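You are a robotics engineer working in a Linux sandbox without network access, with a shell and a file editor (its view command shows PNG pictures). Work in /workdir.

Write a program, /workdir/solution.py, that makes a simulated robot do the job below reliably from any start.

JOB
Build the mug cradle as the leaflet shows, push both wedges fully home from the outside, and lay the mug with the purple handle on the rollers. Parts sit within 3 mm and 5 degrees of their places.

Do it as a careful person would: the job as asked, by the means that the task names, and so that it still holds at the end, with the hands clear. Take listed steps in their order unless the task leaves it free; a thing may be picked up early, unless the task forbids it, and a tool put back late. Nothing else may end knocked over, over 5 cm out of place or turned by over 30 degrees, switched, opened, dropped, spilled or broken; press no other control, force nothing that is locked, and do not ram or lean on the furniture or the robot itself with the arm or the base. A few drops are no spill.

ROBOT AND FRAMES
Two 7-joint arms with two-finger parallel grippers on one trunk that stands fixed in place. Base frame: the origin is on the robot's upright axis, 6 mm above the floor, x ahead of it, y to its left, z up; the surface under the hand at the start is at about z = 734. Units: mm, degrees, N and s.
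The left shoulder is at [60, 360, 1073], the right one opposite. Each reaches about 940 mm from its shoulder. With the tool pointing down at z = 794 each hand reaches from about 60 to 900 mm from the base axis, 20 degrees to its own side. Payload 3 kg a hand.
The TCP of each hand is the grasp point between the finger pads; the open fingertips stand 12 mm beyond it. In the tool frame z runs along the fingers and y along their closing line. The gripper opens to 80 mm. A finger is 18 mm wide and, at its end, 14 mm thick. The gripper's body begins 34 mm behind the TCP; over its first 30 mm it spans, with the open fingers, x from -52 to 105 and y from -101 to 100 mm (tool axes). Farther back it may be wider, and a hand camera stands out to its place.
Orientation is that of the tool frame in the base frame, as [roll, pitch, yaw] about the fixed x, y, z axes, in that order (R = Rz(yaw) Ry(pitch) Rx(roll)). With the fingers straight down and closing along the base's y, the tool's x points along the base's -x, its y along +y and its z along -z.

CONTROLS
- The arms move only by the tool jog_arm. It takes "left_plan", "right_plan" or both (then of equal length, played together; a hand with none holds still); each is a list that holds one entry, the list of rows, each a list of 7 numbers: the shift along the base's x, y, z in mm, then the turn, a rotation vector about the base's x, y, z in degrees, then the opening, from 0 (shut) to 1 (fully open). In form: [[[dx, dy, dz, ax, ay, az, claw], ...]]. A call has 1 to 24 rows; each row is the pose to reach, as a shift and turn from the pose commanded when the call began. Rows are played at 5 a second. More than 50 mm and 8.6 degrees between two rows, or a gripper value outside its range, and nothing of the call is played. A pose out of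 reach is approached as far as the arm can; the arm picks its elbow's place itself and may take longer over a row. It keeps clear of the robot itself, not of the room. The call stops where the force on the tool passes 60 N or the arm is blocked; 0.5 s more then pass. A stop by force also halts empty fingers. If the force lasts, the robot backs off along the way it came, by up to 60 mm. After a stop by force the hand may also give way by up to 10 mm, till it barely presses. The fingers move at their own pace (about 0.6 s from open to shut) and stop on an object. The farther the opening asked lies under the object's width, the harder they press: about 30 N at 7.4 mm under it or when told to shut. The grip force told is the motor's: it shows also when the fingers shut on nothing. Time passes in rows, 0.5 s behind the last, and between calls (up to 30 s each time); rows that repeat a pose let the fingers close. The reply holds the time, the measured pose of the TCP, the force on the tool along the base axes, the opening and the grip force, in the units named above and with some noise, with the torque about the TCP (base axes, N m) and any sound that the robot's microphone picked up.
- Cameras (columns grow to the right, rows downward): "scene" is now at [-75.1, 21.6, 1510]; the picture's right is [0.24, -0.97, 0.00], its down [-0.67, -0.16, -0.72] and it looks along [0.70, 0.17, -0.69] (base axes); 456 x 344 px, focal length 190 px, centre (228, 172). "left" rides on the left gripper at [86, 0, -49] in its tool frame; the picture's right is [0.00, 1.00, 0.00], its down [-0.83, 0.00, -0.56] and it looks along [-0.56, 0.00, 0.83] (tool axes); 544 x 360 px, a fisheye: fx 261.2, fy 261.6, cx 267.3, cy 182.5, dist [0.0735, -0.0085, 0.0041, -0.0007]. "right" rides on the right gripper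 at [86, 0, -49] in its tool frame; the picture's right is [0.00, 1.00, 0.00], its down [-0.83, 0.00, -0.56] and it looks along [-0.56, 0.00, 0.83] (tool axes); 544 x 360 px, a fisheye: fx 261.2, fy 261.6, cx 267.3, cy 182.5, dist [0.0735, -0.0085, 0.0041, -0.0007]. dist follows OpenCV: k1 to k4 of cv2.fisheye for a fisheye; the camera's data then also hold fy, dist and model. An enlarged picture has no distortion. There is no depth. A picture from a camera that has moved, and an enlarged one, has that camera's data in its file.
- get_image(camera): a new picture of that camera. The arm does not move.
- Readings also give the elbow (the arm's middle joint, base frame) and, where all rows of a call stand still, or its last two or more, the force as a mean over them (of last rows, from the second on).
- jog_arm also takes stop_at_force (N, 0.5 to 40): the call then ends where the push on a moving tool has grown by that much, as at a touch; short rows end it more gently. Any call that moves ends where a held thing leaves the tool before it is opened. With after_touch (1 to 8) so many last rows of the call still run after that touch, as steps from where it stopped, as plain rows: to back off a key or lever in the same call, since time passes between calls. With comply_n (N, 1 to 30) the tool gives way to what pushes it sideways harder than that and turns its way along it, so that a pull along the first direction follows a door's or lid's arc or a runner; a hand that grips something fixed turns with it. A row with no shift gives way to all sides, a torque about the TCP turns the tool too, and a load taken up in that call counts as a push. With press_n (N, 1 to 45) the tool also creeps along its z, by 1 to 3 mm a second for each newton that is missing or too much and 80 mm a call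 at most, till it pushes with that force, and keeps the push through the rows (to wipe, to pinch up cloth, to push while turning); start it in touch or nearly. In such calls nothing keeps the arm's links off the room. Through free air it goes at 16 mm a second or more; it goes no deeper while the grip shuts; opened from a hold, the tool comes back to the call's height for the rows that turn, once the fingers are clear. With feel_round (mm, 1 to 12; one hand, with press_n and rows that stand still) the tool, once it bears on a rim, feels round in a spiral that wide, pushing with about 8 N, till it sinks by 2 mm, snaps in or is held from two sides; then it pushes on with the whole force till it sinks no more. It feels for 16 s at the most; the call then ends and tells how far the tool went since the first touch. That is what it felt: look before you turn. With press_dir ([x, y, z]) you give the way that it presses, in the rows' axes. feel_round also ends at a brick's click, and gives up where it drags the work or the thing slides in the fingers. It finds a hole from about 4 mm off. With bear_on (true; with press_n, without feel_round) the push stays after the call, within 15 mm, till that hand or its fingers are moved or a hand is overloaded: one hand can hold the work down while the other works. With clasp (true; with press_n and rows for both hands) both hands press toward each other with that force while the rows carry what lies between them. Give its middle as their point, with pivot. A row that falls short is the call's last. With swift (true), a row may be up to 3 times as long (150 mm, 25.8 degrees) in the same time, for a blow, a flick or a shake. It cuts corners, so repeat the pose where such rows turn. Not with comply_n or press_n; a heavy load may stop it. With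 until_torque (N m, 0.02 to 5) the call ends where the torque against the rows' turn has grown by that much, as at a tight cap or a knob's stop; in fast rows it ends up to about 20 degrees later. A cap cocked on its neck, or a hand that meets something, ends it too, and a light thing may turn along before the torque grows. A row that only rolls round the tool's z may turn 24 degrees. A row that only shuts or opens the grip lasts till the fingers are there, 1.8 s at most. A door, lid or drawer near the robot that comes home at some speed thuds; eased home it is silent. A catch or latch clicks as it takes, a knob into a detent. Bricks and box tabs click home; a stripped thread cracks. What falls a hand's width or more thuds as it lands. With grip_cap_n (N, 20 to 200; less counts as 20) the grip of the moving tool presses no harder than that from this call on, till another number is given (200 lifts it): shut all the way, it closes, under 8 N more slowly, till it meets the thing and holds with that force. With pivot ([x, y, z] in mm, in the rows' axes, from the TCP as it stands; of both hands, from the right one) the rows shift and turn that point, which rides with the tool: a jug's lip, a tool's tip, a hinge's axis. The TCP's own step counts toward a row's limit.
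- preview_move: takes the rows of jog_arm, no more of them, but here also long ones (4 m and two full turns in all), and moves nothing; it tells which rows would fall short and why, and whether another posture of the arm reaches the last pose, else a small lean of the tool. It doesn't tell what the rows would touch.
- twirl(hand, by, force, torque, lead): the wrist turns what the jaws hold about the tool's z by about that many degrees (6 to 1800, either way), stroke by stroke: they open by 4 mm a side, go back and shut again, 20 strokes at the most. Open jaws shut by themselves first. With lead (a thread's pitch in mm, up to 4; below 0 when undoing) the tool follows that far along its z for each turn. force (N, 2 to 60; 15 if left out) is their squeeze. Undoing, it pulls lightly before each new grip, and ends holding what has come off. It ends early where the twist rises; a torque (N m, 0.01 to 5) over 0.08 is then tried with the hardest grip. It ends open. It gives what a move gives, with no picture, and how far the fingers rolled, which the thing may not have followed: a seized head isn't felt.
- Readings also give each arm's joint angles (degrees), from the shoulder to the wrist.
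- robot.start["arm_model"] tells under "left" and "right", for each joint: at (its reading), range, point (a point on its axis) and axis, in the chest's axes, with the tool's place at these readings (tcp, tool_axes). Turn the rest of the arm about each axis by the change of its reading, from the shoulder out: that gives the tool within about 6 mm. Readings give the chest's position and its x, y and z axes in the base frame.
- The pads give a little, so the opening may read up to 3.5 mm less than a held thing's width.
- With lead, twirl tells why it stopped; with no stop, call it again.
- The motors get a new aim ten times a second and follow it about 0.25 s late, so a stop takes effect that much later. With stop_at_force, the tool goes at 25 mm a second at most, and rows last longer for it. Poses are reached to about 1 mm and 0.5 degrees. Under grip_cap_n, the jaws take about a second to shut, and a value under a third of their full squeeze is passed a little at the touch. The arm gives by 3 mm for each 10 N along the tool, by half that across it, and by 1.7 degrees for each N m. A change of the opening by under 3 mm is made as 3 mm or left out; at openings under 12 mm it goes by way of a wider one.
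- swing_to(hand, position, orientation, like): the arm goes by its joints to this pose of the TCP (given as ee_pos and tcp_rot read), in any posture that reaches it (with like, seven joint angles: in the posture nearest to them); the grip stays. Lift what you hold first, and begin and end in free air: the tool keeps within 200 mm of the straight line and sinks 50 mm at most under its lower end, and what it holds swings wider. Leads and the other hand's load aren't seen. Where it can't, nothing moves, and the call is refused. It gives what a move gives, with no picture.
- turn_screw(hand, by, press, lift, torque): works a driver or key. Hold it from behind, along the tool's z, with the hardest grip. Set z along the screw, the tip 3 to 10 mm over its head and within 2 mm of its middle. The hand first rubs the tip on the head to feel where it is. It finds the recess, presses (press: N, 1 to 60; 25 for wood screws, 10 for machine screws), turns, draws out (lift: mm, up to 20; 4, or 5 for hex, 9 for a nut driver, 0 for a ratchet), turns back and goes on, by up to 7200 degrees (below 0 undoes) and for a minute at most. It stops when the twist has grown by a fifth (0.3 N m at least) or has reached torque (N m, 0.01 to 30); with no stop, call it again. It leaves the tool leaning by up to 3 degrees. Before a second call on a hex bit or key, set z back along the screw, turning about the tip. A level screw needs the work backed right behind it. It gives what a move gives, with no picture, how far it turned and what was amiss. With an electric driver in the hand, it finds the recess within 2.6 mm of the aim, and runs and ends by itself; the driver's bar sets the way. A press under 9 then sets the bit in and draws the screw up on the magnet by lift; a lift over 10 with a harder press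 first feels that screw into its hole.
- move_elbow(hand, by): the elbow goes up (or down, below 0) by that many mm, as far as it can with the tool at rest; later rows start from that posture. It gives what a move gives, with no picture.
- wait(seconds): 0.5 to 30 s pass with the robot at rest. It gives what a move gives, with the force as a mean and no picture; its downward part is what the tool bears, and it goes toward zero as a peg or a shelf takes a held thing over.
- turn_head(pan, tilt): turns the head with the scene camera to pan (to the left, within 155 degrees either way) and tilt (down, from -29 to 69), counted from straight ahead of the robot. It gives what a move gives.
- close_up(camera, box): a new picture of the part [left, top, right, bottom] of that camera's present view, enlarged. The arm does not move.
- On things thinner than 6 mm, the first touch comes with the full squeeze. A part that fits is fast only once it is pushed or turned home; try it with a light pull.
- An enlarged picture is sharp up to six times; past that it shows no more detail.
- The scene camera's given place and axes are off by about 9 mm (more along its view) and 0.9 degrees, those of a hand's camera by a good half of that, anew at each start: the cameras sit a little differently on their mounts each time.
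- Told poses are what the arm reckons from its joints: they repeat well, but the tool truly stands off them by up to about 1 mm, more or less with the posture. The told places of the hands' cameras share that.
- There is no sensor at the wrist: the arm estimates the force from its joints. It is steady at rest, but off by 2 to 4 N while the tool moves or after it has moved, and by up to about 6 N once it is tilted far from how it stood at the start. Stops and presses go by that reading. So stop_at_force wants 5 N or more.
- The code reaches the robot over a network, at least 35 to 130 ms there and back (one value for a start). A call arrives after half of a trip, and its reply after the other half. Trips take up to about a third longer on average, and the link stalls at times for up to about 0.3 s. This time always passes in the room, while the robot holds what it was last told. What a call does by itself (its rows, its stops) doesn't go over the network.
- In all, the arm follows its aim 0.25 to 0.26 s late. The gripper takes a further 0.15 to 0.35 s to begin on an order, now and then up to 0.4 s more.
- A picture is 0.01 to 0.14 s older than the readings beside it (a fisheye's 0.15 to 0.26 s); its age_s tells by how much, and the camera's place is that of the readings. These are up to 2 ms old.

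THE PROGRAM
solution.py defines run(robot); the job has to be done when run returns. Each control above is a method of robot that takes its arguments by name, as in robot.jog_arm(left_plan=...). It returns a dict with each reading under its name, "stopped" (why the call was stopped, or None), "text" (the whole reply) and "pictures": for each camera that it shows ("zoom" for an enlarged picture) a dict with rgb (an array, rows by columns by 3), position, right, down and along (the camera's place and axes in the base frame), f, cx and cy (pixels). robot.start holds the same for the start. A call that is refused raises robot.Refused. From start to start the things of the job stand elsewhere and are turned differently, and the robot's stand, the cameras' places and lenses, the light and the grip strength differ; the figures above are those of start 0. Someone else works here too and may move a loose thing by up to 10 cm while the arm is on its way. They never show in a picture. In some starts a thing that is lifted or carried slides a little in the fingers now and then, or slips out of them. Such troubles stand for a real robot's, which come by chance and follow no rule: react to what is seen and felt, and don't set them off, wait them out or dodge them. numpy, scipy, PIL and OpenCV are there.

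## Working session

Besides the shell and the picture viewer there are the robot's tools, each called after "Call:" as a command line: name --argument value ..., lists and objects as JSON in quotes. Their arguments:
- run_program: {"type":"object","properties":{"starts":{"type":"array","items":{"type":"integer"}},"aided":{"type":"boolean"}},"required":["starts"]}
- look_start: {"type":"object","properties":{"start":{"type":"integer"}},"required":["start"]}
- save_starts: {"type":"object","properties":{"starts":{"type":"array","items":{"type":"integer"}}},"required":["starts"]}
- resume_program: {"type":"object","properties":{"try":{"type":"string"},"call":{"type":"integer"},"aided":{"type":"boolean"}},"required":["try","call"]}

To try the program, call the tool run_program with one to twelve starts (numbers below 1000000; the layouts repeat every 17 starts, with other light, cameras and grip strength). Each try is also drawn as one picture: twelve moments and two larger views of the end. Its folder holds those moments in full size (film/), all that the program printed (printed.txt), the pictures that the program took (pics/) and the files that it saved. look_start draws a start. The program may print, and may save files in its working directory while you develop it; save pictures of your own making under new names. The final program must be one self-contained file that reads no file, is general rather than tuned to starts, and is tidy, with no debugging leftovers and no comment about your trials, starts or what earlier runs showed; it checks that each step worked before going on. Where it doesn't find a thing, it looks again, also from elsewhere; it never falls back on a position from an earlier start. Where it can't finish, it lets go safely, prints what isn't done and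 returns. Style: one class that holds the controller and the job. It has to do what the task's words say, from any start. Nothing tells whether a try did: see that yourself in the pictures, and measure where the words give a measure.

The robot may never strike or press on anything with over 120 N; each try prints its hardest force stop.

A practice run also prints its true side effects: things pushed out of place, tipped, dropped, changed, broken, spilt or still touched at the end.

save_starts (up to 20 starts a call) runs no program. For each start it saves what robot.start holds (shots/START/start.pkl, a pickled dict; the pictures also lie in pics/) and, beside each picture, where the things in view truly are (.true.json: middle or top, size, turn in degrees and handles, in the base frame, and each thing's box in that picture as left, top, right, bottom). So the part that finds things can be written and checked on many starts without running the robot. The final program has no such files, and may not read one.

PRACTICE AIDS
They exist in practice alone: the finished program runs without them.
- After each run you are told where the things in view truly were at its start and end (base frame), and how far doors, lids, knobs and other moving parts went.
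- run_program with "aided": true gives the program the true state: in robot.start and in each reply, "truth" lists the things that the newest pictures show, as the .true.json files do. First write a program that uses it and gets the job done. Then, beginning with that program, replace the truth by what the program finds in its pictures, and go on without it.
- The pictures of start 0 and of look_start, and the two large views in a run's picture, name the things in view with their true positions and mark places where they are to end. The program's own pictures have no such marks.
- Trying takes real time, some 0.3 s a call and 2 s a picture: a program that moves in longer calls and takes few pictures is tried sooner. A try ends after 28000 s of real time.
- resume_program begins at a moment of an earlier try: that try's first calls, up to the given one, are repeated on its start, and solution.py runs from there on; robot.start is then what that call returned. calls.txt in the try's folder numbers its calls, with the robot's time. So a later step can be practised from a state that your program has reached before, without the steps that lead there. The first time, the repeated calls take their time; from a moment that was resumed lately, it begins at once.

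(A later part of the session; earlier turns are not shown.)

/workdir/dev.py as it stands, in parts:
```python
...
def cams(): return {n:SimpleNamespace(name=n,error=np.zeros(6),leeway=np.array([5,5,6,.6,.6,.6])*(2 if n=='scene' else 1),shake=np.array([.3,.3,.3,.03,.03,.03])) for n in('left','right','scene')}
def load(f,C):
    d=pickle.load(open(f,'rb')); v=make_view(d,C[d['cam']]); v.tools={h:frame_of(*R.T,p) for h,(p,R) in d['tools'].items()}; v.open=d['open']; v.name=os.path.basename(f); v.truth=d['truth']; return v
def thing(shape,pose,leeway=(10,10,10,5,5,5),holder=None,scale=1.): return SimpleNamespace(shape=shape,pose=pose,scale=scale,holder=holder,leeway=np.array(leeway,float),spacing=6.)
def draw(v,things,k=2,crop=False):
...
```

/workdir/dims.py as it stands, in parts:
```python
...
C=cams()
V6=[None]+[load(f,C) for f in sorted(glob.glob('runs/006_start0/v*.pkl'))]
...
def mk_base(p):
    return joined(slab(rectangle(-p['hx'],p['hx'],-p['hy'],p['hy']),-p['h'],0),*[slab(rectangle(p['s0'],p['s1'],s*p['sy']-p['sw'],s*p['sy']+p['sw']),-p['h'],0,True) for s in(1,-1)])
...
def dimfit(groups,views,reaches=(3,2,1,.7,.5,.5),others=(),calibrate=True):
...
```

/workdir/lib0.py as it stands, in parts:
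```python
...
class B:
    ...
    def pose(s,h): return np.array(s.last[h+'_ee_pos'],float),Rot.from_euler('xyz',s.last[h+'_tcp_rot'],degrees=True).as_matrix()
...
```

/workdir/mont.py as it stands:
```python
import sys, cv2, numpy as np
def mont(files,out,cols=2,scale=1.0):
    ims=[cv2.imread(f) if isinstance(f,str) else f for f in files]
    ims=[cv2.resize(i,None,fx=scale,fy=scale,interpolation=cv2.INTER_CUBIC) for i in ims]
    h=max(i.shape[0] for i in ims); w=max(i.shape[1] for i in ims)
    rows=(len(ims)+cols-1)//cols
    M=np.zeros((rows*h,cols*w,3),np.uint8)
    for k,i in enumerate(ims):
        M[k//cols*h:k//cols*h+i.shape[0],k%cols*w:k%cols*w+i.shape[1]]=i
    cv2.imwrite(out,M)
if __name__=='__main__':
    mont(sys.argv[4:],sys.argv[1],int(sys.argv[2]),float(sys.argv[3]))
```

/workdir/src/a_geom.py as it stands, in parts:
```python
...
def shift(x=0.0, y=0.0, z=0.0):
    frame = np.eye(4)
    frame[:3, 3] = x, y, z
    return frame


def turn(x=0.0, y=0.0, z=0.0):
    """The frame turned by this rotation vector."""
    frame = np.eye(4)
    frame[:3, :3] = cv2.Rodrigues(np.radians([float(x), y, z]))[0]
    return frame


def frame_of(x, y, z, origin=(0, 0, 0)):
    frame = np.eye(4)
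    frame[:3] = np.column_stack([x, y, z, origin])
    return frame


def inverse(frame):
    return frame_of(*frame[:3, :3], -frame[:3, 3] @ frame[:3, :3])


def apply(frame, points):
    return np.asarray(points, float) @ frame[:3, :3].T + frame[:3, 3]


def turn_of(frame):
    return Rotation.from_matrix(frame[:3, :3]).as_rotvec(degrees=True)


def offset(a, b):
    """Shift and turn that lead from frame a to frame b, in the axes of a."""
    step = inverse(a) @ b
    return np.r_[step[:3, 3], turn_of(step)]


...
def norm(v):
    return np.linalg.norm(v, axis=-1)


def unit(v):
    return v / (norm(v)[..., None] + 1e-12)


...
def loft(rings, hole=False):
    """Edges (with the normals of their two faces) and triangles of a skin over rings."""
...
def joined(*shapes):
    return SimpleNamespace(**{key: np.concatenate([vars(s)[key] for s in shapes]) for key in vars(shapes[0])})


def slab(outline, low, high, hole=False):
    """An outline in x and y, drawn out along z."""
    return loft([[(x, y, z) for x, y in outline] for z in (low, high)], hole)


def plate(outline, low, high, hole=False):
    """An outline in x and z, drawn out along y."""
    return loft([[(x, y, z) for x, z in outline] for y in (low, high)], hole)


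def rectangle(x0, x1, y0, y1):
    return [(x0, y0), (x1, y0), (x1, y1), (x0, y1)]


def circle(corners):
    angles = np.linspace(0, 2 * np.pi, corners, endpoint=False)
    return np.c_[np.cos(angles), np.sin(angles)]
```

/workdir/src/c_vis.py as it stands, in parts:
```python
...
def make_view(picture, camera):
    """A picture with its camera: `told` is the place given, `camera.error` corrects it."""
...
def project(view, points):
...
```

View /workdir/pics/m.png

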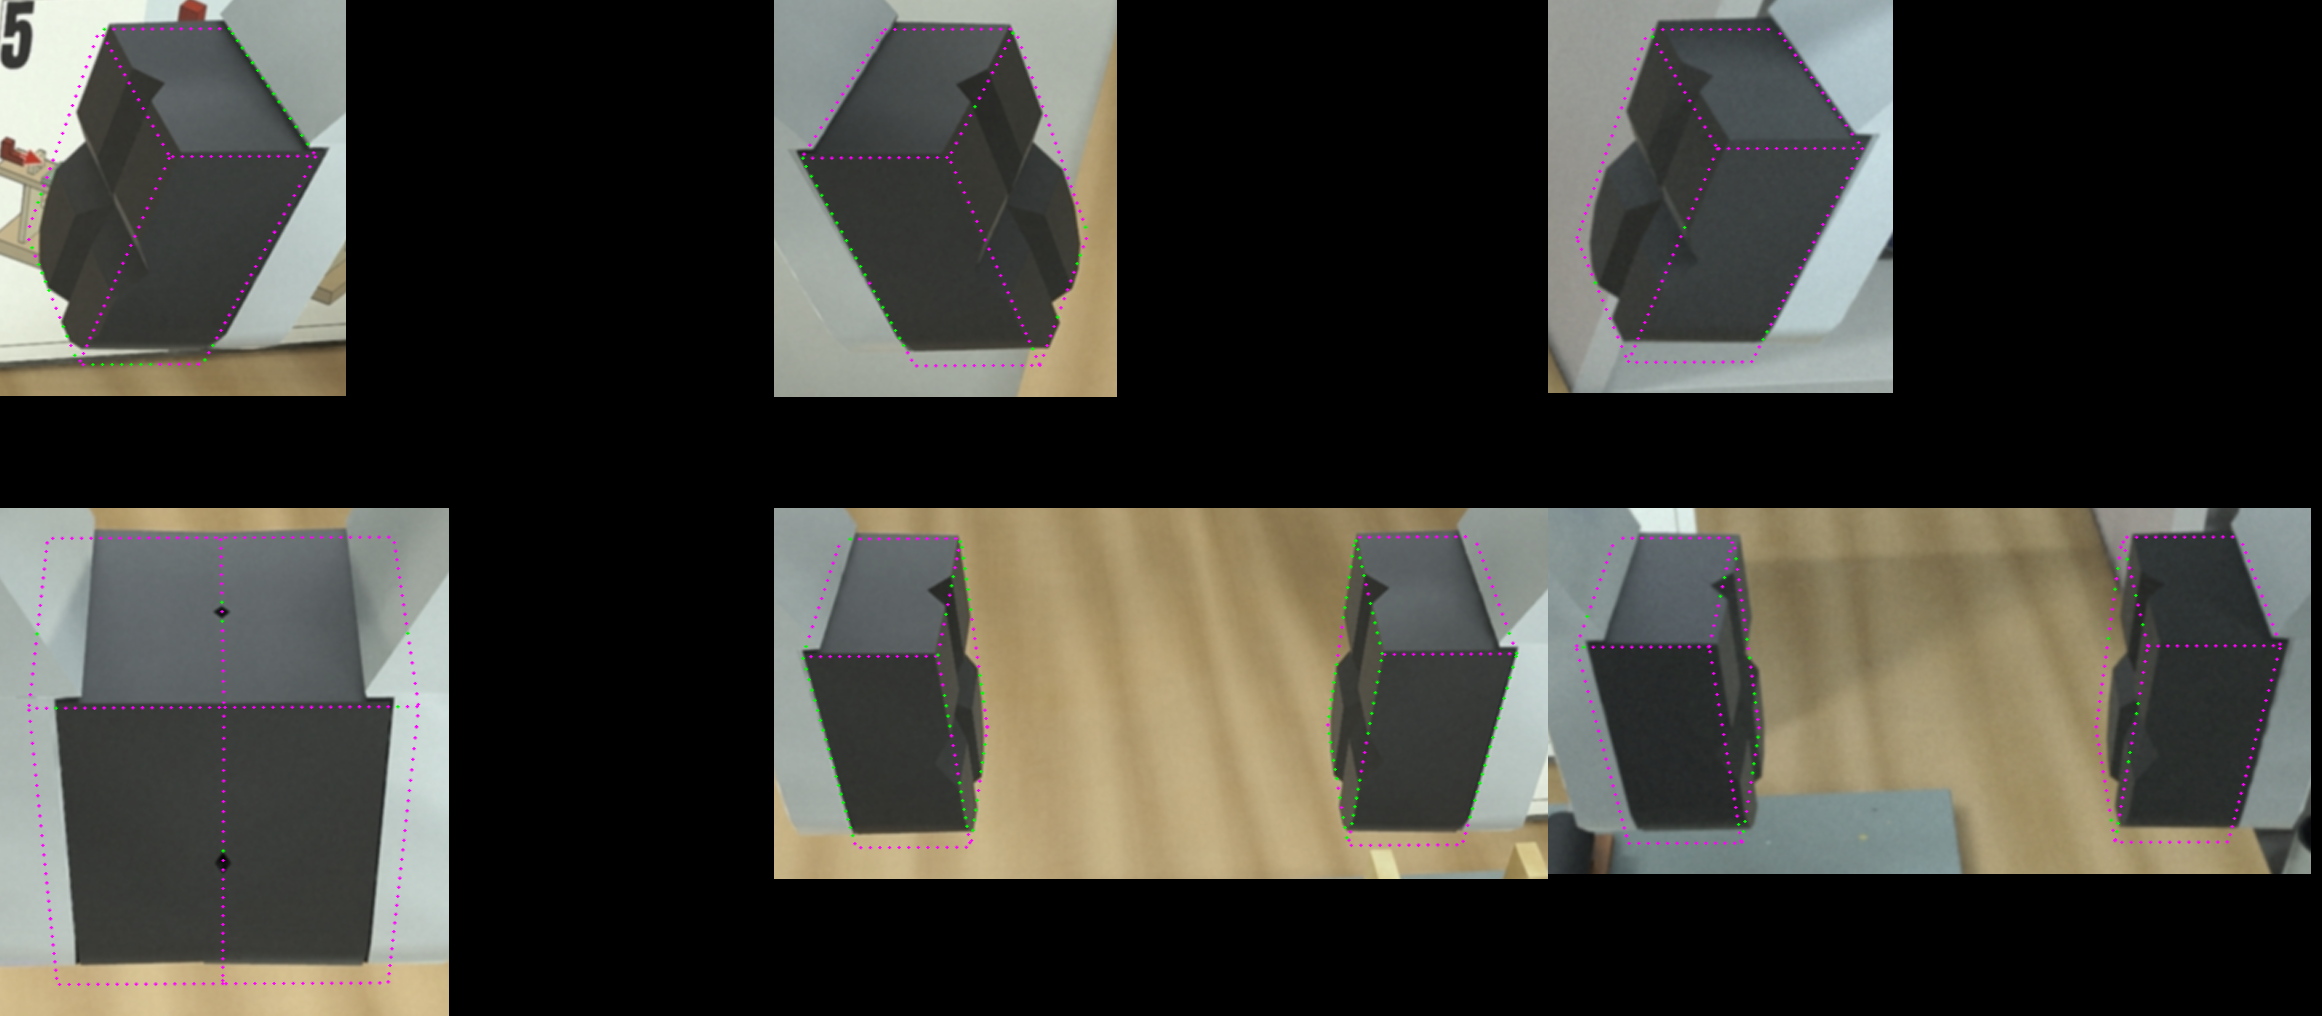

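```bash
cd /workdir; cat > dims2.py <<'E'
from dims import *
from scipy.interpolate import CubicSpline
D=pickle.load(open('dims.pkl','rb'))
for k in C: C[k].error=D['C'][k]
PB,PC,PR,PO,PW=[D[k] for k in('PB','PC','PR','PO','PW')]
def mk_pad(side):
    def mk(p):
        s=slab(rectangle(-7,7,side*2,side*7),-4,6)
        L=[((8.75,p['a0'],-5),(8.75,p['a1'],7.5)),((8.75,1.5,p['b']),(8.75,9,p['b'])),((-8.75,1.5,p['c0']),(-8.75,8,p['c1'])),((-7,p['d0'],-6),(6,p['d1'],-6)),((-8.75,p['e0'],-5.5),(-8.75,p['e1'],0)),((8.75,1.5,p['f0']),(8.75,8,p['f1']))]
        s.edges=np.array([[np.multiply(a,[1,side,1]),np.multiply(b,[1,side,1]),X,-X] for a,b in L]); return s
    return mk
PP=dict(a0=10,a1=10,b=8.8,c0=-6,c1=-6.2,d0=9,d1=9,e0=.5,e1=.5,f0=-6,f1=-6)
def mk_mug(p):
    R,H=p['R'],p['H']
    prof=[(R-p['f'],0),(R-p['f']*.3,p['f']*.3),(R,p['f']),(R,H-2.2),(R-.65,H-.65),(R-2.2,H),(R-p['w']+.65,H-.65),(R-p['w'],H-2.2),(R-p['w'],8)]
    body=loft([np.c_[circle(40)*r,np.full(40,z)] for r,z in prof])
    pts=np.array([(40,p['z0']),(50,p['z1']),(p['x2'],p['x2']-45),(p['x3'],32),(p['x4'],48),(p['x5'],66),(p['x6'],p['x6']+10),(52,p['z7']),(40,p['z8'])])
    t=np.r_[0,np.cumsum(norm(np.diff(pts,axis=0)))]; sp=CubicSpline(t,pts,bc_type='natural'); u=np.linspace(0,t[-1],21)
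    c=circle(12); rings=[]
    for q,d in zip(sp(u),unit(sp(u,1))):
        rings.append(np.c_[q[0]+c[:,0]*p['ht']*d[1],c[:,1]*p['hw'],q[1]-c[:,0]*p['ht']*d[0]])
    return joined(body,loft(rings))
PM=dict(R=40,H=94,f=5,w=4.5,z0=17,z1=15,x2=65,x3=74,x4=77.5,x5=75,x6=67,z7=81,z8=78,ht=4.2,hw=6.3)
if __name__=='__main__':
    base=thing(mk_base(PB),shift(755.6,75,765.6)@turn(z=3.9),(10,10,10,.03,.03,5))
    vb=[V6[i] for i in(12,13,14,15,21,22,23,24)]
    gs=[(base,None,None,())]
    for h,ii in (('left',(2,3)),('right',(4,5)),('left',(35,)),('right',(37,))):
        P=dict(PP); vs=[V6[i] for i in ii]
        g=[(thing(mk_pad(s)(P),shift(y=s*vs[0].open[h]/2),[1e-3]*6,holder=h),mk_pad(s),P,()) for s in(1,-1)]
        C[h].shake=np.full(6,1e-4)
        dimfit(g,vs,reaches=(1,.5,.3,.2),calibrate=False)
        C[h].shake=np.array([.3,.3,.3,.03,.03,.03])
    mug=thing(mk_mug(PM),shift(668,436,746)@turn(z=184)@shift(-20.5),(5,5,.1,.03,.03,5))
    vs=[V6[28],V6[29],V6[30]]
    dimfit([(mug,mk_mug,PM,())],vs,reaches=(4,3,2,2,1,1,.7,.5,.5),calibrate=False)
    mont([draw(v,[mug],1.25) for v in vs],'pics/m.png',3)
E
python3 dims2.py | grep -v -e ^left -e ^right -e ^scene | uniq -f 12
```

```text
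[-0.   39.95  0.  ] [ 0. -0.  0.] 0.99 {'a0': 9.85, 'a1': 9.95, 'b': 9.55, 'c0': -5.88, 'c1': -6.05, 'd0': 9.07, 'd1': 8.92, 'e0': 0.58, 'e1': 0.43, 'f0': -5.79, 'f1': -5.85}
[  0.   -39.95  -0.  ] [ 0. -0.  0.] 0.97 {'a0': 9.85, 'a1': 9.95, 'b': 9.55, 'c0': -5.88, 'c1': -6.05, 'd0': 9.07, 'd1': 8.92, 'e0': 0.58, 'e1': 0.43, 'f0': -5.79, 'f1': -5.85}
[-0.   39.95  0.  ] [ 0. -0.  0.] 0.60 {'a0': 9.94, 'a1': 10.0, 'b': 9.23, 'c0': -6.16, 'c1': -6.31, 'd0': 8.72, 'd1': 8.75, 'e0': 0.51, 'e1': 0.47, 'f0': -6.12, 'f1': -6.15}
[ 0. 16.  0.] [ 0. -0. -0.] 1.00 {'a0': 9.65, 'a1': 9.67, 'b': 9.59, 'c0': -5.81, 'c1': -5.97, 'd0': 8.36, 'd1': 8.36, 'e0': 0.12, 'e1': 0.06, 'f0': -5.73, 'f1': -5.77}
[  0. -16.   0.] [-0. -0. -0.] 1.00 {'a0': 9.65, 'a1': 9.67, 'b': 9.59, 'c0': -5.81, 'c1': -5.97, 'd0': 8.36, 'd1': 8.36, 'e0': 0.12, 'e1': 0.06, 'f0': -5.73, 'f1': -5.77}
[ 0. 16.  0.] [ 0. -0.  0.] 0.53 {'a0': 10.24, 'a1': 10.32, 'b': 9.6, 'c0': -5.77, 'c1': -5.93, 'd0': 9.03, 'd1': 9.0, 'e0': 0.91, 'e1': 0.28, 'f0': -5.7, 'f1': -5.82}
[  0. -16.   0.] [-0.  0.  0.] 0.80 {'a0': 10.24, 'a1': 10.32, 'b': 9.6, 'c0': -5.77, 'c1': -5.93, 'd0': 9.03, 'd1': 9.0, 'e0': 0.91, 'e1': 0.28, 'f0': -5.7, 'f1': -5.82}
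[688.48 437.   746.17] [   0.03   -0.07 -176.31] 0.94 {'R': 40.13, 'H': 94.26, 'f': 5.55, 'w': 3.74, 'z0': 18.56, 'z1': 16.04, 'x2': 61.4, 'x3': 76.02, 'x4': 77.1, 'x5': 71.79, 'x6': 65.07, 'z7': 80.08, 'z8': 77.08, 'ht': 4.18, 'hw': 6.5}
```

View /workdir/pics/m.png

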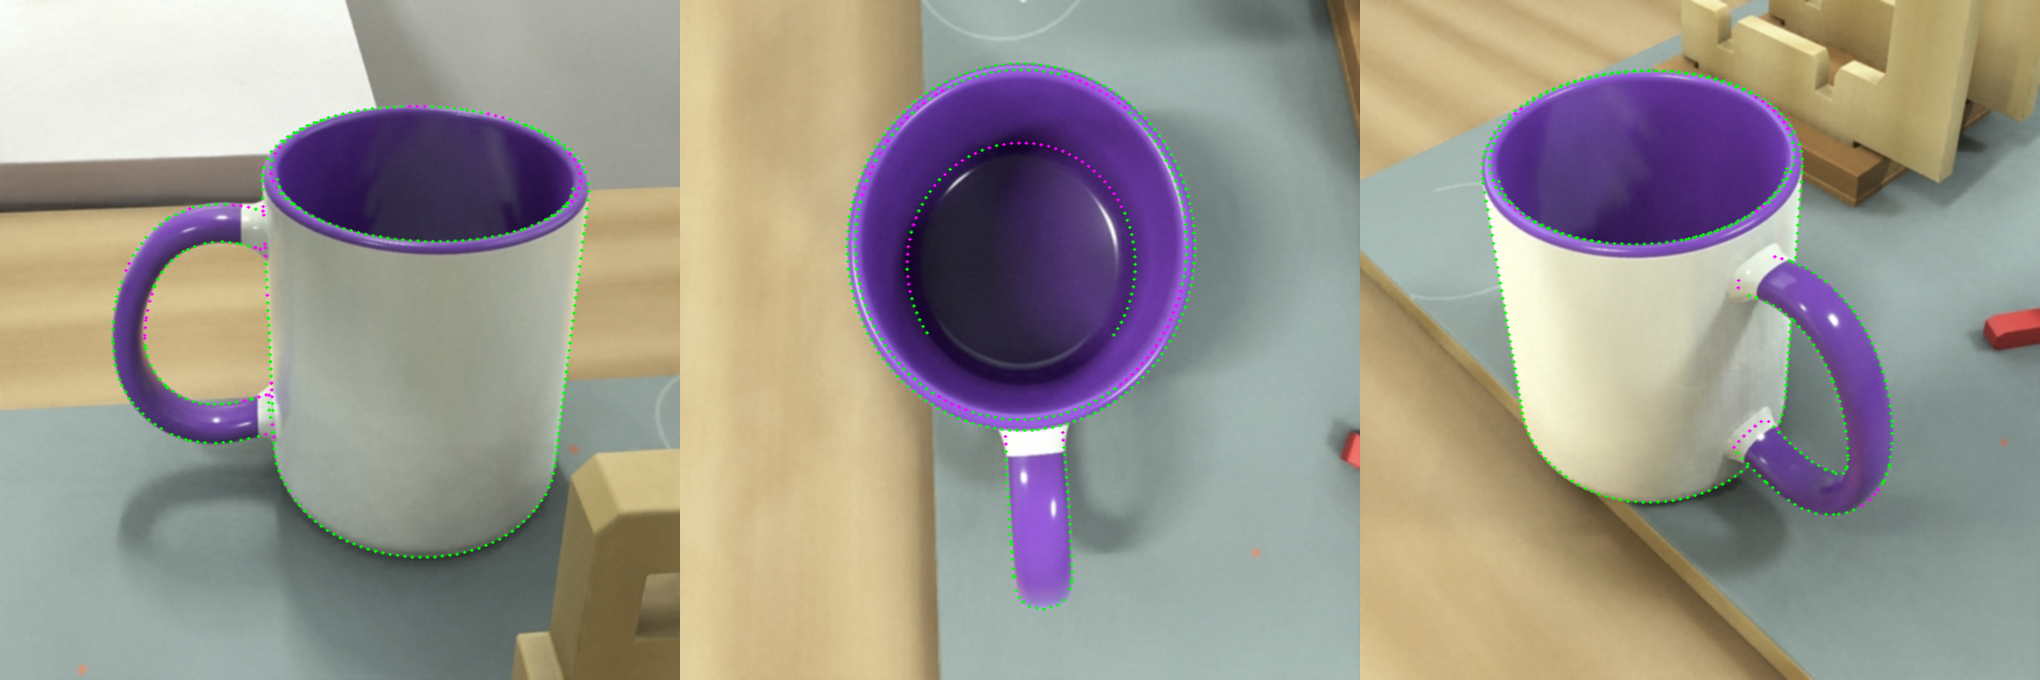

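```bash
cd /workdir; cat > src/b_shapes.py <<'E'
def with_marks(shape, lines, facing):
    """The shape with drawn lines on it; each shows from the side that its `facing` points to."""
    lines, facing = np.array(lines, float), np.array(facing, float)
    across = 0.51 * unit(np.cross(lines[:, 1] - lines[:, 0], facing))
    marks = np.stack([lines[:, 0], lines[:, 1], unit(facing + across), unit(facing - across)], 1)
    return SimpleNamespace(**{**vars(shape), "edges": np.concatenate([shape.edges, marks])})


# The kit at its nominal size; the size of the kit at hand is measured as one common scale.
# Base: origin in the middle of its top, x toward the back.  Cheek: origin in the middle of its tab,
# level with its shoulders, the post toward -x.  Roller: along x.  Hand rest: origin under its middle,
# long side along y.  Wedge: origin under the front of its head, tip toward x.  Mug: handle toward x.
BASE_HEIGHT, SLOT_X, SLOT_Y = 19.2, 12.2, 62.6
CHEEK_HALF, TAB_HALF, TAB_DEPTH, POST_X, POST_TOP, LEDGE = 4.35, 43.9, 14.5, -69.35, 107.0, 79.55
NOTCH_X, NOTCH_FLOOR, CHEEK_BACK = 27.35, 13.0, 28.8
ROLLER_RADIUS, ROLLER_HALF, AXLE_RADIUS, AXLE_HALF = 11.7, 55.2, 3.9, 74.0
REST_THICK = 8.7
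MUG_RADIUS, MUG_HEIGHT = 40.1, 94.2
HANDLE_PATH = [(44, 17.4), (50, 16.1), (56, 15.5), (61.4, 16.5), (66.5, 19.3), (72, 24.8), (76, 32), (77.5, 40),
               (77.2, 48), (75.3, 57.5), (71.9, 66.2), (68.9, 71.2), (65.1, 75.2), (59, 78.9), (52, 80.1), (45, 78.8)]


def base_shape():
    slots = [slab(rectangle(SLOT_X - 44.45, SLOT_X + 44.45, y - 4.75, y + 4.75), -BASE_HEIGHT, 0, hole=True)
             for y in (SLOT_Y, -SLOT_Y)]
    return joined(slab(rectangle(-80.5, 80.5, -102.5, 102.5), -BASE_HEIGHT, 0), *slots)


def cheek_shape():
    def mirrored(middle, half):
        return [(middle + x, z) for x, z in half] + [(middle - x, z) for x, z in half[::-1]]
    notch = [(6.75, CHEEK_BACK), (4.55, 23.6), (4.55, NOTCH_FLOOR)]
    post = [(14.6, LEDGE), (10.7, LEDGE), (10.7, 104.2), (8.25, POST_TOP)]
    tab = [(-TAB_HALF, 0), (-TAB_HALF, 2.5 - TAB_DEPTH), (2 - TAB_HALF, -TAB_DEPTH)]
    profile = [(POST_X - 14.6, 0), *mirrored(0, tab), (54.5, 0), (54.5, CHEEK_BACK), *mirrored(NOTCH_X, notch),
               *mirrored(-NOTCH_X, notch), (POST_X + 18.5, CHEEK_BACK), (POST_X + 14.6, CHEEK_BACK + 4),
               *mirrored(POST_X, post)]
    eyelet = plate(rectangle(POST_X - 4.8, POST_X + 4.8, 88.7, 98.5), -CHEEK_HALF, CHEEK_HALF, hole=True)
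    return joined(plate(profile, -CHEEK_HALF, CHEEK_HALF), eyelet)


def roller_shape():
    return loft([np.c_[np.full(32, x), circle(32) * ROLLER_RADIUS] for x in (-ROLLER_HALF, ROLLER_HALF)])


def rest_shape():
    holes = [slab(rectangle(-11.4, 11.4, y - 5.15, y + 5.15), 0, REST_THICK, hole=True) for y in (SLOT_Y, -SLOT_Y)]
    return joined(slab(rectangle(-20.5, 20.5, -109.25, 109.25), 0, REST_THICK), *holes,
                  slab(rectangle(-18.2, 18.2, -38.8, 38.8), REST_THICK, 13.9))


def wedge_shape():
    return plate([(-13.5, 0), (22.6, 0), (23.4, 1.5), (23.4, 6.35), (20.5, 8.05), (0, 8.05), (0, 20.2),
                  (-13.5, 20.2)], -4.03, 4.03)


def mug_shape():
    r, h = MUG_RADIUS, MUG_HEIGHT
    profile = [(r - 5.5, 0), (r - 1.7, 1.7), (r, 5.5), (r, h - 2.2), (r - 0.65, h - 0.65), (r - 2, h),
               (r - 3.1, h - 0.65), (r - 3.75, h - 2.2), (r - 3.75, 14), (r - 5.5, 9.5), (r - 10, 8)]
    body = loft([np.c_[circle(36) * radius, np.full(36, z)] for radius, z in profile])
    path, section = np.array(HANDLE_PATH), circle(12) * [4.2, 6.5]
    handle = loft([np.c_[x + section[:, 0] * dz, section[:, 1], z - section[:, 0] * dx]
                   for (x, z), (dx, dz) in zip(path, unit(np.gradient(path, axis=0)))])
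    lip = np.c_[circle(36) * r, np.full(36, h - 3.0)]
    return with_marks(joined(body, handle), np.stack([lip, np.roll(lip, -1, 0)], 1),
                      unit(np.c_[circle(36), np.ones(36)]))


def pad_shape(side):
    """The outline of a finger's pad as its hand's camera sees it, from the pad's gripping face."""
    lines = np.array([[(8.75, 9.9, -5), (8.75, 9.98, 7.5)], [(8.75, 1.5, 9.5), (8.75, 9, 9.5)],
                      [(-8.75, 1.5, -5.93), (-8.75, 8, -6.09)], [(-7, 8.95, -6), (6, 8.85, -6)],
                      [(-8.75, 0.56, -5.5), (-8.75, 0.45, 0)]]) * [1, side, 1]
    pad = slab(rectangle(-7, 7, 2 * side, 7 * side), -4, 6)
    pad.edges = np.array([[*line, X, -X] for line in lines])
    return pad


E
cat > exp_core.py <<'E'
from dev import *
DOWN=frame_of(-X,Y,-Z)
def rows_between(a,b,step=45,spin=8):
    d=b[:3,3]-a[:3,3]; w=turn_of(b@inverse(a)); n=max(1,int(np.ceil(max(norm(d)/step,norm(w)/spin))))
    return [[*(d*i/n),*(w*i/n)] for i in range(1,n+1)]
class E:
    def __init__(s,robot):
        s.r=robot; s.state=robot.start; s.C=cams(); s.n=0
        s.jaw={h:(s.state[h+'_opening']/80 if s.state[h+'_grip_force']<5 else 0) for h in('left','right')}
        D=pickle.load(open('/workdir/dims.pkl','rb'))
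        for k in s.C: s.C[k].error=D['C'][k]
        s.p0=pickle.load(open('/workdir/shots/0/start.pkl','rb'))['pictures']
    def tool(s,h): return frame_of(*Rotation.from_euler('xyz',s.state[h+'_tcp_rot'],degrees=True).as_matrix().T,s.state[h+'_ee_pos'])
    def go(s,h,T,hold=0,step=45,spin=8,say=None,**kw):
        while 1:
            rows=rows_between(s.tool(h),T,step,spin); last=len(rows)+hold<=24
            rows=rows+[rows[-1]]*hold if last else rows[:20]
            s.state=s.r.jog_arm(**{h+'_plan':[[[*map(float,r),min(1,s.jaw[h])] for r in rows]]},**kw)
            extra={a:b for a,b in s.state.items() if not a.startswith(('left_','right_','chest','head','clock','text','truth','pictures')) and 'joints allow' not in a and b is not None}
            if extra: print('   !',extra)
            if last or s.state['stopped'] or any('reach' in a for a in extra): break
        if say is not None: print(say,h,'p',s.tool(h)[:3,3],'err',s.tool(h)[:3,3]-T[:3,3],turn_of(s.tool(h)@inverse(T)),'F',s.state[h+'_ft_force'],'T',s.state[h+'_ft_torque'],'open',s.state[h+'_opening'],s.state[h+'_grip_force'])
    def fine(s,h,T,say=None):
        s.go(h,T,1,say=say)
        for i in range(3):
            e=offset(s.tool(h),T)
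            if norm(e[:3])<.2 and norm(e[3:])<.12: break
            s.go(h,T,1,say=say)
    def by(s,h,d,**kw): s.go(h,shift(*d)@s.tool(h),**kw)
    def grip(s,h,mm,**kw): s.jaw[h]=mm/80; s.go(h,s.tool(h),2,say='grip',**kw)
    def zoom(s,cam,P,rad,tag='z'):
        v=make_view(s.p0[cam],s.C[cam])
        if cam!='scene': v.told=s.tool(cam)@frame_of(Y,[-.827,0,-.562],[-.562,0,.827],[86,0,-49])
        uv=project(v,np.array(P,float)); k=rad*v.focal[0]/norm(P-v.told[:3,3])
        box=np.r_[np.maximum(uv-k,0),np.minimum(uv+k,v.size)]
        r=s.r.close_up(camera=cam,box=[int(b) for b in box]); s.n+=1
        d=dict(r['pictures']['zoom'],cam=cam,tools={h:(s.tool(h)[:3,3],s.tool(h)[:3,:3]) for h in('left','right')},open={h:s.state[h+'_opening'] for h in('left','right')},truth=r.get('truth'))
        f=f'v{s.n:03d}_{tag}.pkl'; pickle.dump(d,open(f,'wb')); return load(f,s.C)
    def show(s,vs,ts,name): mont([draw(v,ts,1.2) for v in vs],name+'.png',len(vs))
    def truth(s,v,name):
        for t in v.truth or []:
            if name in t['name']: print('   truth',t['name'],t['centre'],t['yaw'],t['tilt'],t['foot_top_z'])
def tp(p,yaw=0,tilt=0,roll=0): return shift(*p)@turn(z=yaw)@turn(y=-tilt)@turn(x=roll)@DOWN
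E
cat > solution.py <<'E'
import sys; sys.path.insert(0,'/workdir')
from exp_core import *
def run(robot):
    e=E(robot); L,R='left','right'
    base=thing(base_shape(),shift(755.57,75.01,765.66)@turn(z=3.89),(3,3,3,.05,.05,1))
    placed=[]
    e.go(R,base.pose@tp([0,-150,170],80,20))
    for c,side in(([774.97,246.07,764.35],-1),([771.03,304.56,764.33],1)):
        ch=thing(cheek_shape(),shift(*c)@turn(z=3.9),(3,3,3,2,2,2))
        G=tp([POST_X,0,97],0,15)
        e.jaw[L]=.4; e.go(L,shift(z=60)@ch.pose@G); e.fine(L,ch.pose@G,'at')
        e.grip(L,0)
        for d in(2,3,5,10): e.by(L,[0,0,d],hold=2,say='lift')
        e.by(L,[0,0,30 if side<0 else 40])
        ch.pose=inverse(G); ch.holder=L
        goal=lambda: base.pose@shift(SLOT_X,side*SLOT_Y,0)
        e.go(L,shift(z=50)@goal()@G)
        for k in range(2):
            e.fine(L,shift(z=20)@goal()@inverse(ch.pose),'hover')
            c=apply(goal(),[-15,0,40]); vs=[e.zoom(R,c,110),e.zoom(L,apply(goal(),[-30,0,30]),110),e.zoom('scene',c,150)]
            fit(vs[:2],[base,ch],placed); print('inhand',offset(inverse(G),ch.pose),'rel',offset(goal(),e.tool(L)@ch.pose),ch.support,base.support,[v.error for v in vs])
        e.show(vs,[base,ch]+placed,f'hover{side}')
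        for d in(3,2,2,2,3,3,3,2,1,1): e.by(L,[0,0,-d],hold=2,say='down',stop_at_force=10)
        e.grip(L,30); e.by(L,[0,0,50]); ch.holder=None; ch.pose=goal()
        vs=[e.zoom(R,c,110),e.zoom(L,apply(goal(),[-30,0,30]),110),e.zoom('scene',c,150)]
        fit(vs[:2],[base,ch],placed); print('rel',offset(goal(),ch.pose),ch.support); e.truth(vs[2],'cheek'); e.truth(vs[2],'base')
        placed.append(ch)
        if side<0: e.by(L,[0,0,30])
E
```

```text
(no output)
```

Call:
run_program --starts '[0]' --aided true

```text
start 0: the program ran to its end; ended at 78 s after 84 calls; force stops 0; side effects: none; picture: runs/007_start0/film.png
truly, at the start (base frame, mm): cradle cheek middle [757.0, 303.0, 810.0], turned -86.0 degrees; rubber roller middle [788.0, -86.0, 762.0], turned 4.0 degrees; locking wedge middle [627.0, 324.0, 756.0], turned -119.0 degrees; cradle cheek middle [761.0, 245.0, 810.0], turned -86.0 degrees; rubber roller middle [792.0, -138.0, 762.0], turned 4.0 degrees; locking wedge middle [598.0, 203.0, 756.0], turned -76.0 degrees; hand rest middle [621.0, 66.0, 753.0], turned -84.0 degrees; blank mug with a purple handle middle [668.0, 436.0, 793.0], turned 4.0 degrees; slotted block middle [773.0, 275.0, 754.0], turned -86.0 degrees; roller rest middle [790.0, -112.0, 750.0], turned -86.0 degrees; cradle base middle [756.0, 75.0, 756.0], turned -86.0 degrees; cradle parts board middle [720.0, 72.0, 740.0], turned -86.0 degrees
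truly, at the end (base frame, mm): cradle cheek middle [749.0, 137.0, 812.0], turned -86.0 degrees; rubber roller middle [788.0, -86.0, 762.0], turned 4.0 degrees; locking wedge middle [627.0, 324.0, 756.0], turned -119.0 degrees; cradle cheek middle [755.0, 12.0, 820.0], turned -86.0 degrees; rubber roller middle [792.0, -138.0, 762.0], turned 4.0 degrees; locking wedge middle [598.0, 203.0, 756.0], turned -76.0 degrees; hand rest middle [621.0, 66.0, 753.0], turned -84.0 degrees; blank mug with a purple handle middle [668.0, 436.0, 793.0], turned 4.0 degrees; cradle base middle [756.0, 75.0, 756.0], turned -86.0 degrees; cradle parts board middle [720.0, 72.0, 740.0], turned -86.0 degrees; roller rest middle [790.0, -112.0, 750.0], turned -86.0 degrees; slotted block middle [773.0, 275.0, 754.0], turned -86.0 degrees; mug cradle leaflet middle [1032.0, 29.0, 867.0], turned -85.0 degrees
y([-0.01, -0.08, -0.04, -0.  , -0.  , -0.  ]), array([ 0.09,  0.03, -0.02,  0.  ,  0.  , -0.  ]), array([0., 0., 0., 0., 0., 0.])]
hover left p [693.3 133.6 882.1] err [-0.68  0.47 -0.48] [ 0.09  0.18 -0.11] F [0.8, -0.7, -0.4] T [0.2, 0.17, -0.04] open 8.9 30.4
hover left p [694.5 133.  883.2] err [ 0.52 -0.13  0.62] [ 0.09  0.18 -0.11] F [0.5, -0.8, -0.2] T [0.14, 0.19, -0.14] open 8.9 29.4
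hover left p [693.6 133.  882. ] err [-0.38 -0.13 -0.58] [-0.18 -0.14 -0.09] F [-0.9, -1.0, 0.8] T [-0.03, -0.03, -0.22] open 8.9 29.9
hover left p [693.8 132.9 882.9] err [-0.18 -0.23  0.32] [-0.18 -0.14 -0.09] F [-1.1, -1.2, 0.6] T [0.0, -0.05, -0.2] open 8.9 30.1
inhand [ 0.22  0.23 -0.06 -0.11  0.21  0.17] rel [ 0.11 -0.56 20.4  -0.19 -0.05  0.03] 0.8584070796460177 0.6837209302325581 [array([-0.01,  0.07, -0.08, -0.01,  0.  ,  0.  ]), array([ 0.02, -0.09,  0.07,  0.01, -0.  , -0.  ]), array([0., 0., 0., 0., 0., 0.])]
down left p [693.7 132.7 880.1] err [-0.1 -0.2  0.2] [0. 0. 0.] F [-1.6, -1.0, 0.8] T [-0.01, -0.11, -0.13] open 8.9 30.1
down left p [693.9 133.2 877.8] err [ 0.2  0.5 -0.3] [0. 0. 0.] F [-0.8, -1.1, 1.0] T [0.09, -0.08, -0.1] open 8.9 29.6
down left p [693.9 133.  875.5] err [ 0.  -0.2 -0.3] [0. 0. 0.] F [-0.8, -0.8, 0.6] T [0.0, -0.06, -0.02] open 8.9 29.6
down left p [693.9 133.1 873.7] err [0.  0.1 0.2] [0. 0. 0.] F [-0.7, 0.4, -0.3] T [-0.02, -0.15, 0.07] open 8.9 30.0
down left p [694.  133.2 870.9] err [0.1 0.1 0.2] [0. 0. 0.] F [-0.7, 0.5, 0.3] T [-0.03, 0.03, -0.05] open 8.9 30.1
down left p [694.1 133.4 867.6] err [ 0.1  0.2 -0.3] [0. 0. 0.] F [-0.1, 0.1, -0.8] T [-0.12, 0.05, 0.04] open 8.9 30.0
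down left p [694.  133.3 864.7] err [-0.1 -0.1  0.1] [0. 0. 0.] F [-0.4, -1.3, -0.5] T [0.11, 0.0, -0.1] open 8.9 29.6
down left p [694.  133.4 863. ] err [0.  0.1 0.3] [ 0.01 -0.1  -0.  ] F [-0.2, -0.1, 1.2] T [0.07, 0.03, -0.23] open 8.9 30.0
down left p [694.  133.4 863. ] err [0. 0. 1.] [0. 0. 0.] F [0.0, -0.1, 2.7] T [0.07, 0.07, -0.23] open 8.9 29.8
down left p [694.1 133.3 863. ] err [ 0.1 -0.1  1. ] [-0.01  0.1   0.  ] F [-0.4, 0.3, 4.3] T [0.08, 0.07, -0.24] open 8.9 30.2
grip left p [693.9 133.3 863. ] err [-0.2  0.   0. ] [0. 0. 0.] F [-0.4, -0.2, 0.0] T [0.05, 0.03, -0.23] open 29.7 0.0
rel [0.36 0.61 0.44 0.07 0.15 0.31] 0.9563492063492064
   truth cradle cheek [749.0, 137.0, 812.0] -86.0 0 [752.0, 873.0]
   truth cradle cheek [755.0, 12.0, 820.0] -86.0 6 [752.0, 887.0]
   truth cradle base [756.0, 75.0, 756.0] -86.0 0 [746.0, 765.0]
```

```bash
cd /workdir; head -36 runs/007_start0/printed.txt | cut -c1-190; python3 mont.py pics/m.png 1 0.95 runs/007_start0/hover*.png
```

```text
at left p [706.1 242.  860.8] err [ 0.32  0.65 -0.55] [-0.08 -0.31 -0.03] F [-0.5, -0.2, 0.4] T [-0.09, -0.07, -0.02] open 32.3 0.0
at left p [705.5 240.8 861.7] err [-0.28 -0.55  0.35] [-0.08 -0.31 -0.03] F [0.1, 0.0, 0.1] T [-0.07, 0.07, 0.07] open 32.3 0.1
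at left p [705.9 242.2 861.1] err [ 0.12  0.85 -0.25] [0.37 0.33 0.  ] F [1.2, 0.9, 0.6] T [-0.19, 0.22, 0.08] open 32.3 0.1
at left p [706.2 241.2 861. ] err [ 0.42 -0.15 -0.35] [-0.21  0.19 -0.05] F [0.4, 0.5, 0.5] T [-0.17, -0.03, 0.09] open 32.3 0.0
grip left p [706.2 241.2 860.9] err [ 0.   0.  -0.1] [0. 0. 0.] F [0.3, 0.6, 0.4] T [-0.16, -0.04, 0.08] open 8.9 30.1
lift left p [706.1 241.1 863.4] err [-0.1 -0.1  0.5] [-0.01  0.1  -0.  ] F [0.6, 0.7, -0.6] T [-0.07, -0.1, -0.1] open 8.9 29.8
lift left p [706.2 241.2 866.3] err [ 0.1  0.1 -0.1] [0. 0. 0.] F [0.1, -0.7, 0.0] T [-0.01, 0.08, 0.02] open 8.9 30.2
lift left p [706.3 241.2 871.4] err [0.1 0.  0.1] [0. 0. 0.] F [0.3, 0.3, -1.8] T [-0.13, -0.04, -0.23] open 8.9 30.1
lift left p [706.4 241.1 881.4] err [ 0.1 -0.1  0. ] [0. 0. 0.] F [0.0, 0.0, -0.7] T [0.1, -0.13, 0.07] open 8.9 29.6
   ! {'left hand out of reach, approached as far as the arm can': 'row 1 (row 1: the arm would meet the other arm; short by 31.0 mm and 2.0 degrees)'}
hover left p [705.2  20.8 911.1] err [ 2.4  12.12 28.44] [-1.85  0.07  0.12] F [0.3, 24.3, -2.5] T [-1.5, -0.03, -0.52] open 8.9 30.3
   ! {'left hand out of reach, approached as far as the arm can': 'row 1 (row 1: the arm would meet the other arm; short by 31.0 mm and 2.0 degrees)'}
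hover left p [705.2  20.8 911.1] err [ 2.4  12.12 28.44] [-1.85  0.07  0.12] F [0.3, 24.3, -2.6] T [-1.49, -0.04, -0.5] open 8.9 30.2
   ! {'left hand out of reach, approached as far as the arm can': 'row 1 (row 1: the arm would meet the other arm; short by 31.0 mm and 2.0 degrees)'}
hover left p [705.2  20.8 911.1] err [ 2.4  12.12 28.44] [-1.85  0.07  0.12] F [0.5, 24.1, -2.5] T [-1.48, -0.03, -0.51] open 8.9 29.7
   ! {'left hand out of reach, approached as far as the arm can': 'row 1 (row 1: the arm would meet the other arm; short by 31.0 mm and 2.0 degrees)'}
hover left p [705.2  20.8 911.1] err [ 2.4  12.12 28.44] [-1.85  0.07  0.12] F [0.4, 24.1, -2.4] T [-1.48, -0.02, -0.51] open 8.9 30.1
inhand [ 0.2   0.63  0.48  0.09 -0.16  0.19] rel [ 2.95  9.23 48.68 -1.75  0.04  0.33] 0.911042944785276 0.8141592920353983 [array([-0.03, -0.09, -0.27,  0.01, -0.  ,  0.  ]), array([ 0.27, 
   ! {'left hand out of reach, approached as far as the arm can': 'row 1 (row 1: the arm would meet the other arm; short by 31.0 mm and 2.0 degrees)'}
hover left p [705.3  20.8 911.1] err [ 2.3  11.96 28.7 ] [-1.75 -0.08  0.33] F [0.5, 24.2, -2.6] T [-1.49, -0.01, -0.51] open 8.9 30.3
   ! {'left hand out of reach, approached as far as the arm can': 'row 1 (row 1: the arm would meet the other arm; short by 31.0 mm and 2.0 degrees)'}
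hover left p [705.3  20.8 911.1] err [ 2.3  11.96 28.7 ] [-1.75 -0.08  0.33] F [0.4, 24.1, -2.2] T [-1.47, -0.03, -0.51] open 8.9 29.8
   ! {'left hand out of reach, approached as far as the arm can': 'row 1 (row 1: the arm would meet the other arm; short by 31.0 mm and 2.0 degrees)'}
hover left p [705.3  20.8 911.1] err [ 2.3  11.96 28.7 ] [-1.75 -0.08  0.33] F [0.5, 24.1, -2.4] T [-1.48, -0.01, -0.51] open 8.9 30.1
   ! {'left hand out of reach, approached as far as the arm can': 'row 1 (row 1: the arm would meet the other arm; short by 31.0 mm and 2.0 degrees)'}
hover left p [705.3  20.8 911.1] err [ 2.3  11.96 28.7 ] [-1.75 -0.08  0.33] F [0.6, 24.3, -2.4] T [-1.49, -0.01, -0.51] open 8.9 29.5
inhand [ 0.14  0.59  0.44  0.1  -0.16  0.16] rel [ 2.96  9.19 48.74 -1.76  0.05  0.28] 0.906060606060606 0.7683284457478006 [array([-0.04, -0.1 , -0.23,  0.01, -0.  , -0.  ]), array([ 0.25, 
down left p [705.4  20.2 909.1] err [ 0.1 -0.6  1. ] [-0.38 -0.13 -0.1 ] F [-1.2, 22.7, 0.2] T [-1.61, -0.08, -0.51] open 8.9 29.9
down left p [705.4  20.2 908.1] err [0. 0. 1.] [-0.19 -0.02 -0.05] F [-1.4, 22.5, 1.3] T [-1.67, -0.12, -0.61] open 8.9 29.9
down left p [705.7  20.  907.2] err [ 0.3 -0.2  1.1] [-0.18 -0.11 -0.05] F [-1.5, 22.0, 2.0] T [-1.86, -0.08, -0.67] open 8.9 30.0
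down left p [705.6  19.6 905.6] err [-0.1 -0.4  0.4] [-0.28 -0.12  0.02] F [-0.7, 22.3, 3.4] T [-1.94, -0.02, -0.77] open 8.9 29.9
down left p [705.9  19.5 904. ] err [ 0.3 -0.1  1.4] [-0.28 -0.12 -0.08] F [-1.5, 21.4, 5.7] T [-1.91, -0.01, -0.82] open 8.9 30.0
down left p [705.6  19.3 902.6] err [-0.3 -0.2  1.6] [-0.29 -0.02  0.02] F [-1.6, 21.7, 7.7] T [-2.05, 0.04, -0.68] open 8.9 30.1
down left p [706.2  19.  900.6] err [ 0.6 -0.3  1. ] [-0.37 -0.23 -0.11] F [-2.7, 21.7, 9.2] T [-2.39, -0.15, -0.83] open 8.9 30.3
down left p [706.1  19.  899.8] err [-0.1  0.   1.2] [-0.1  -0.01 -0.03] F [-3.1, 22.7, 10.1] T [-2.56, -0.17, -0.78] open 8.9 30.4
down left p [706.   18.5 898.9] err [-0.1 -0.5  0.1] [-0.19 -0.02 -0.05] F [-3.6, 22.3, 10.7] T [-2.63, -0.17, -0.78] open 8.9 29.7
```

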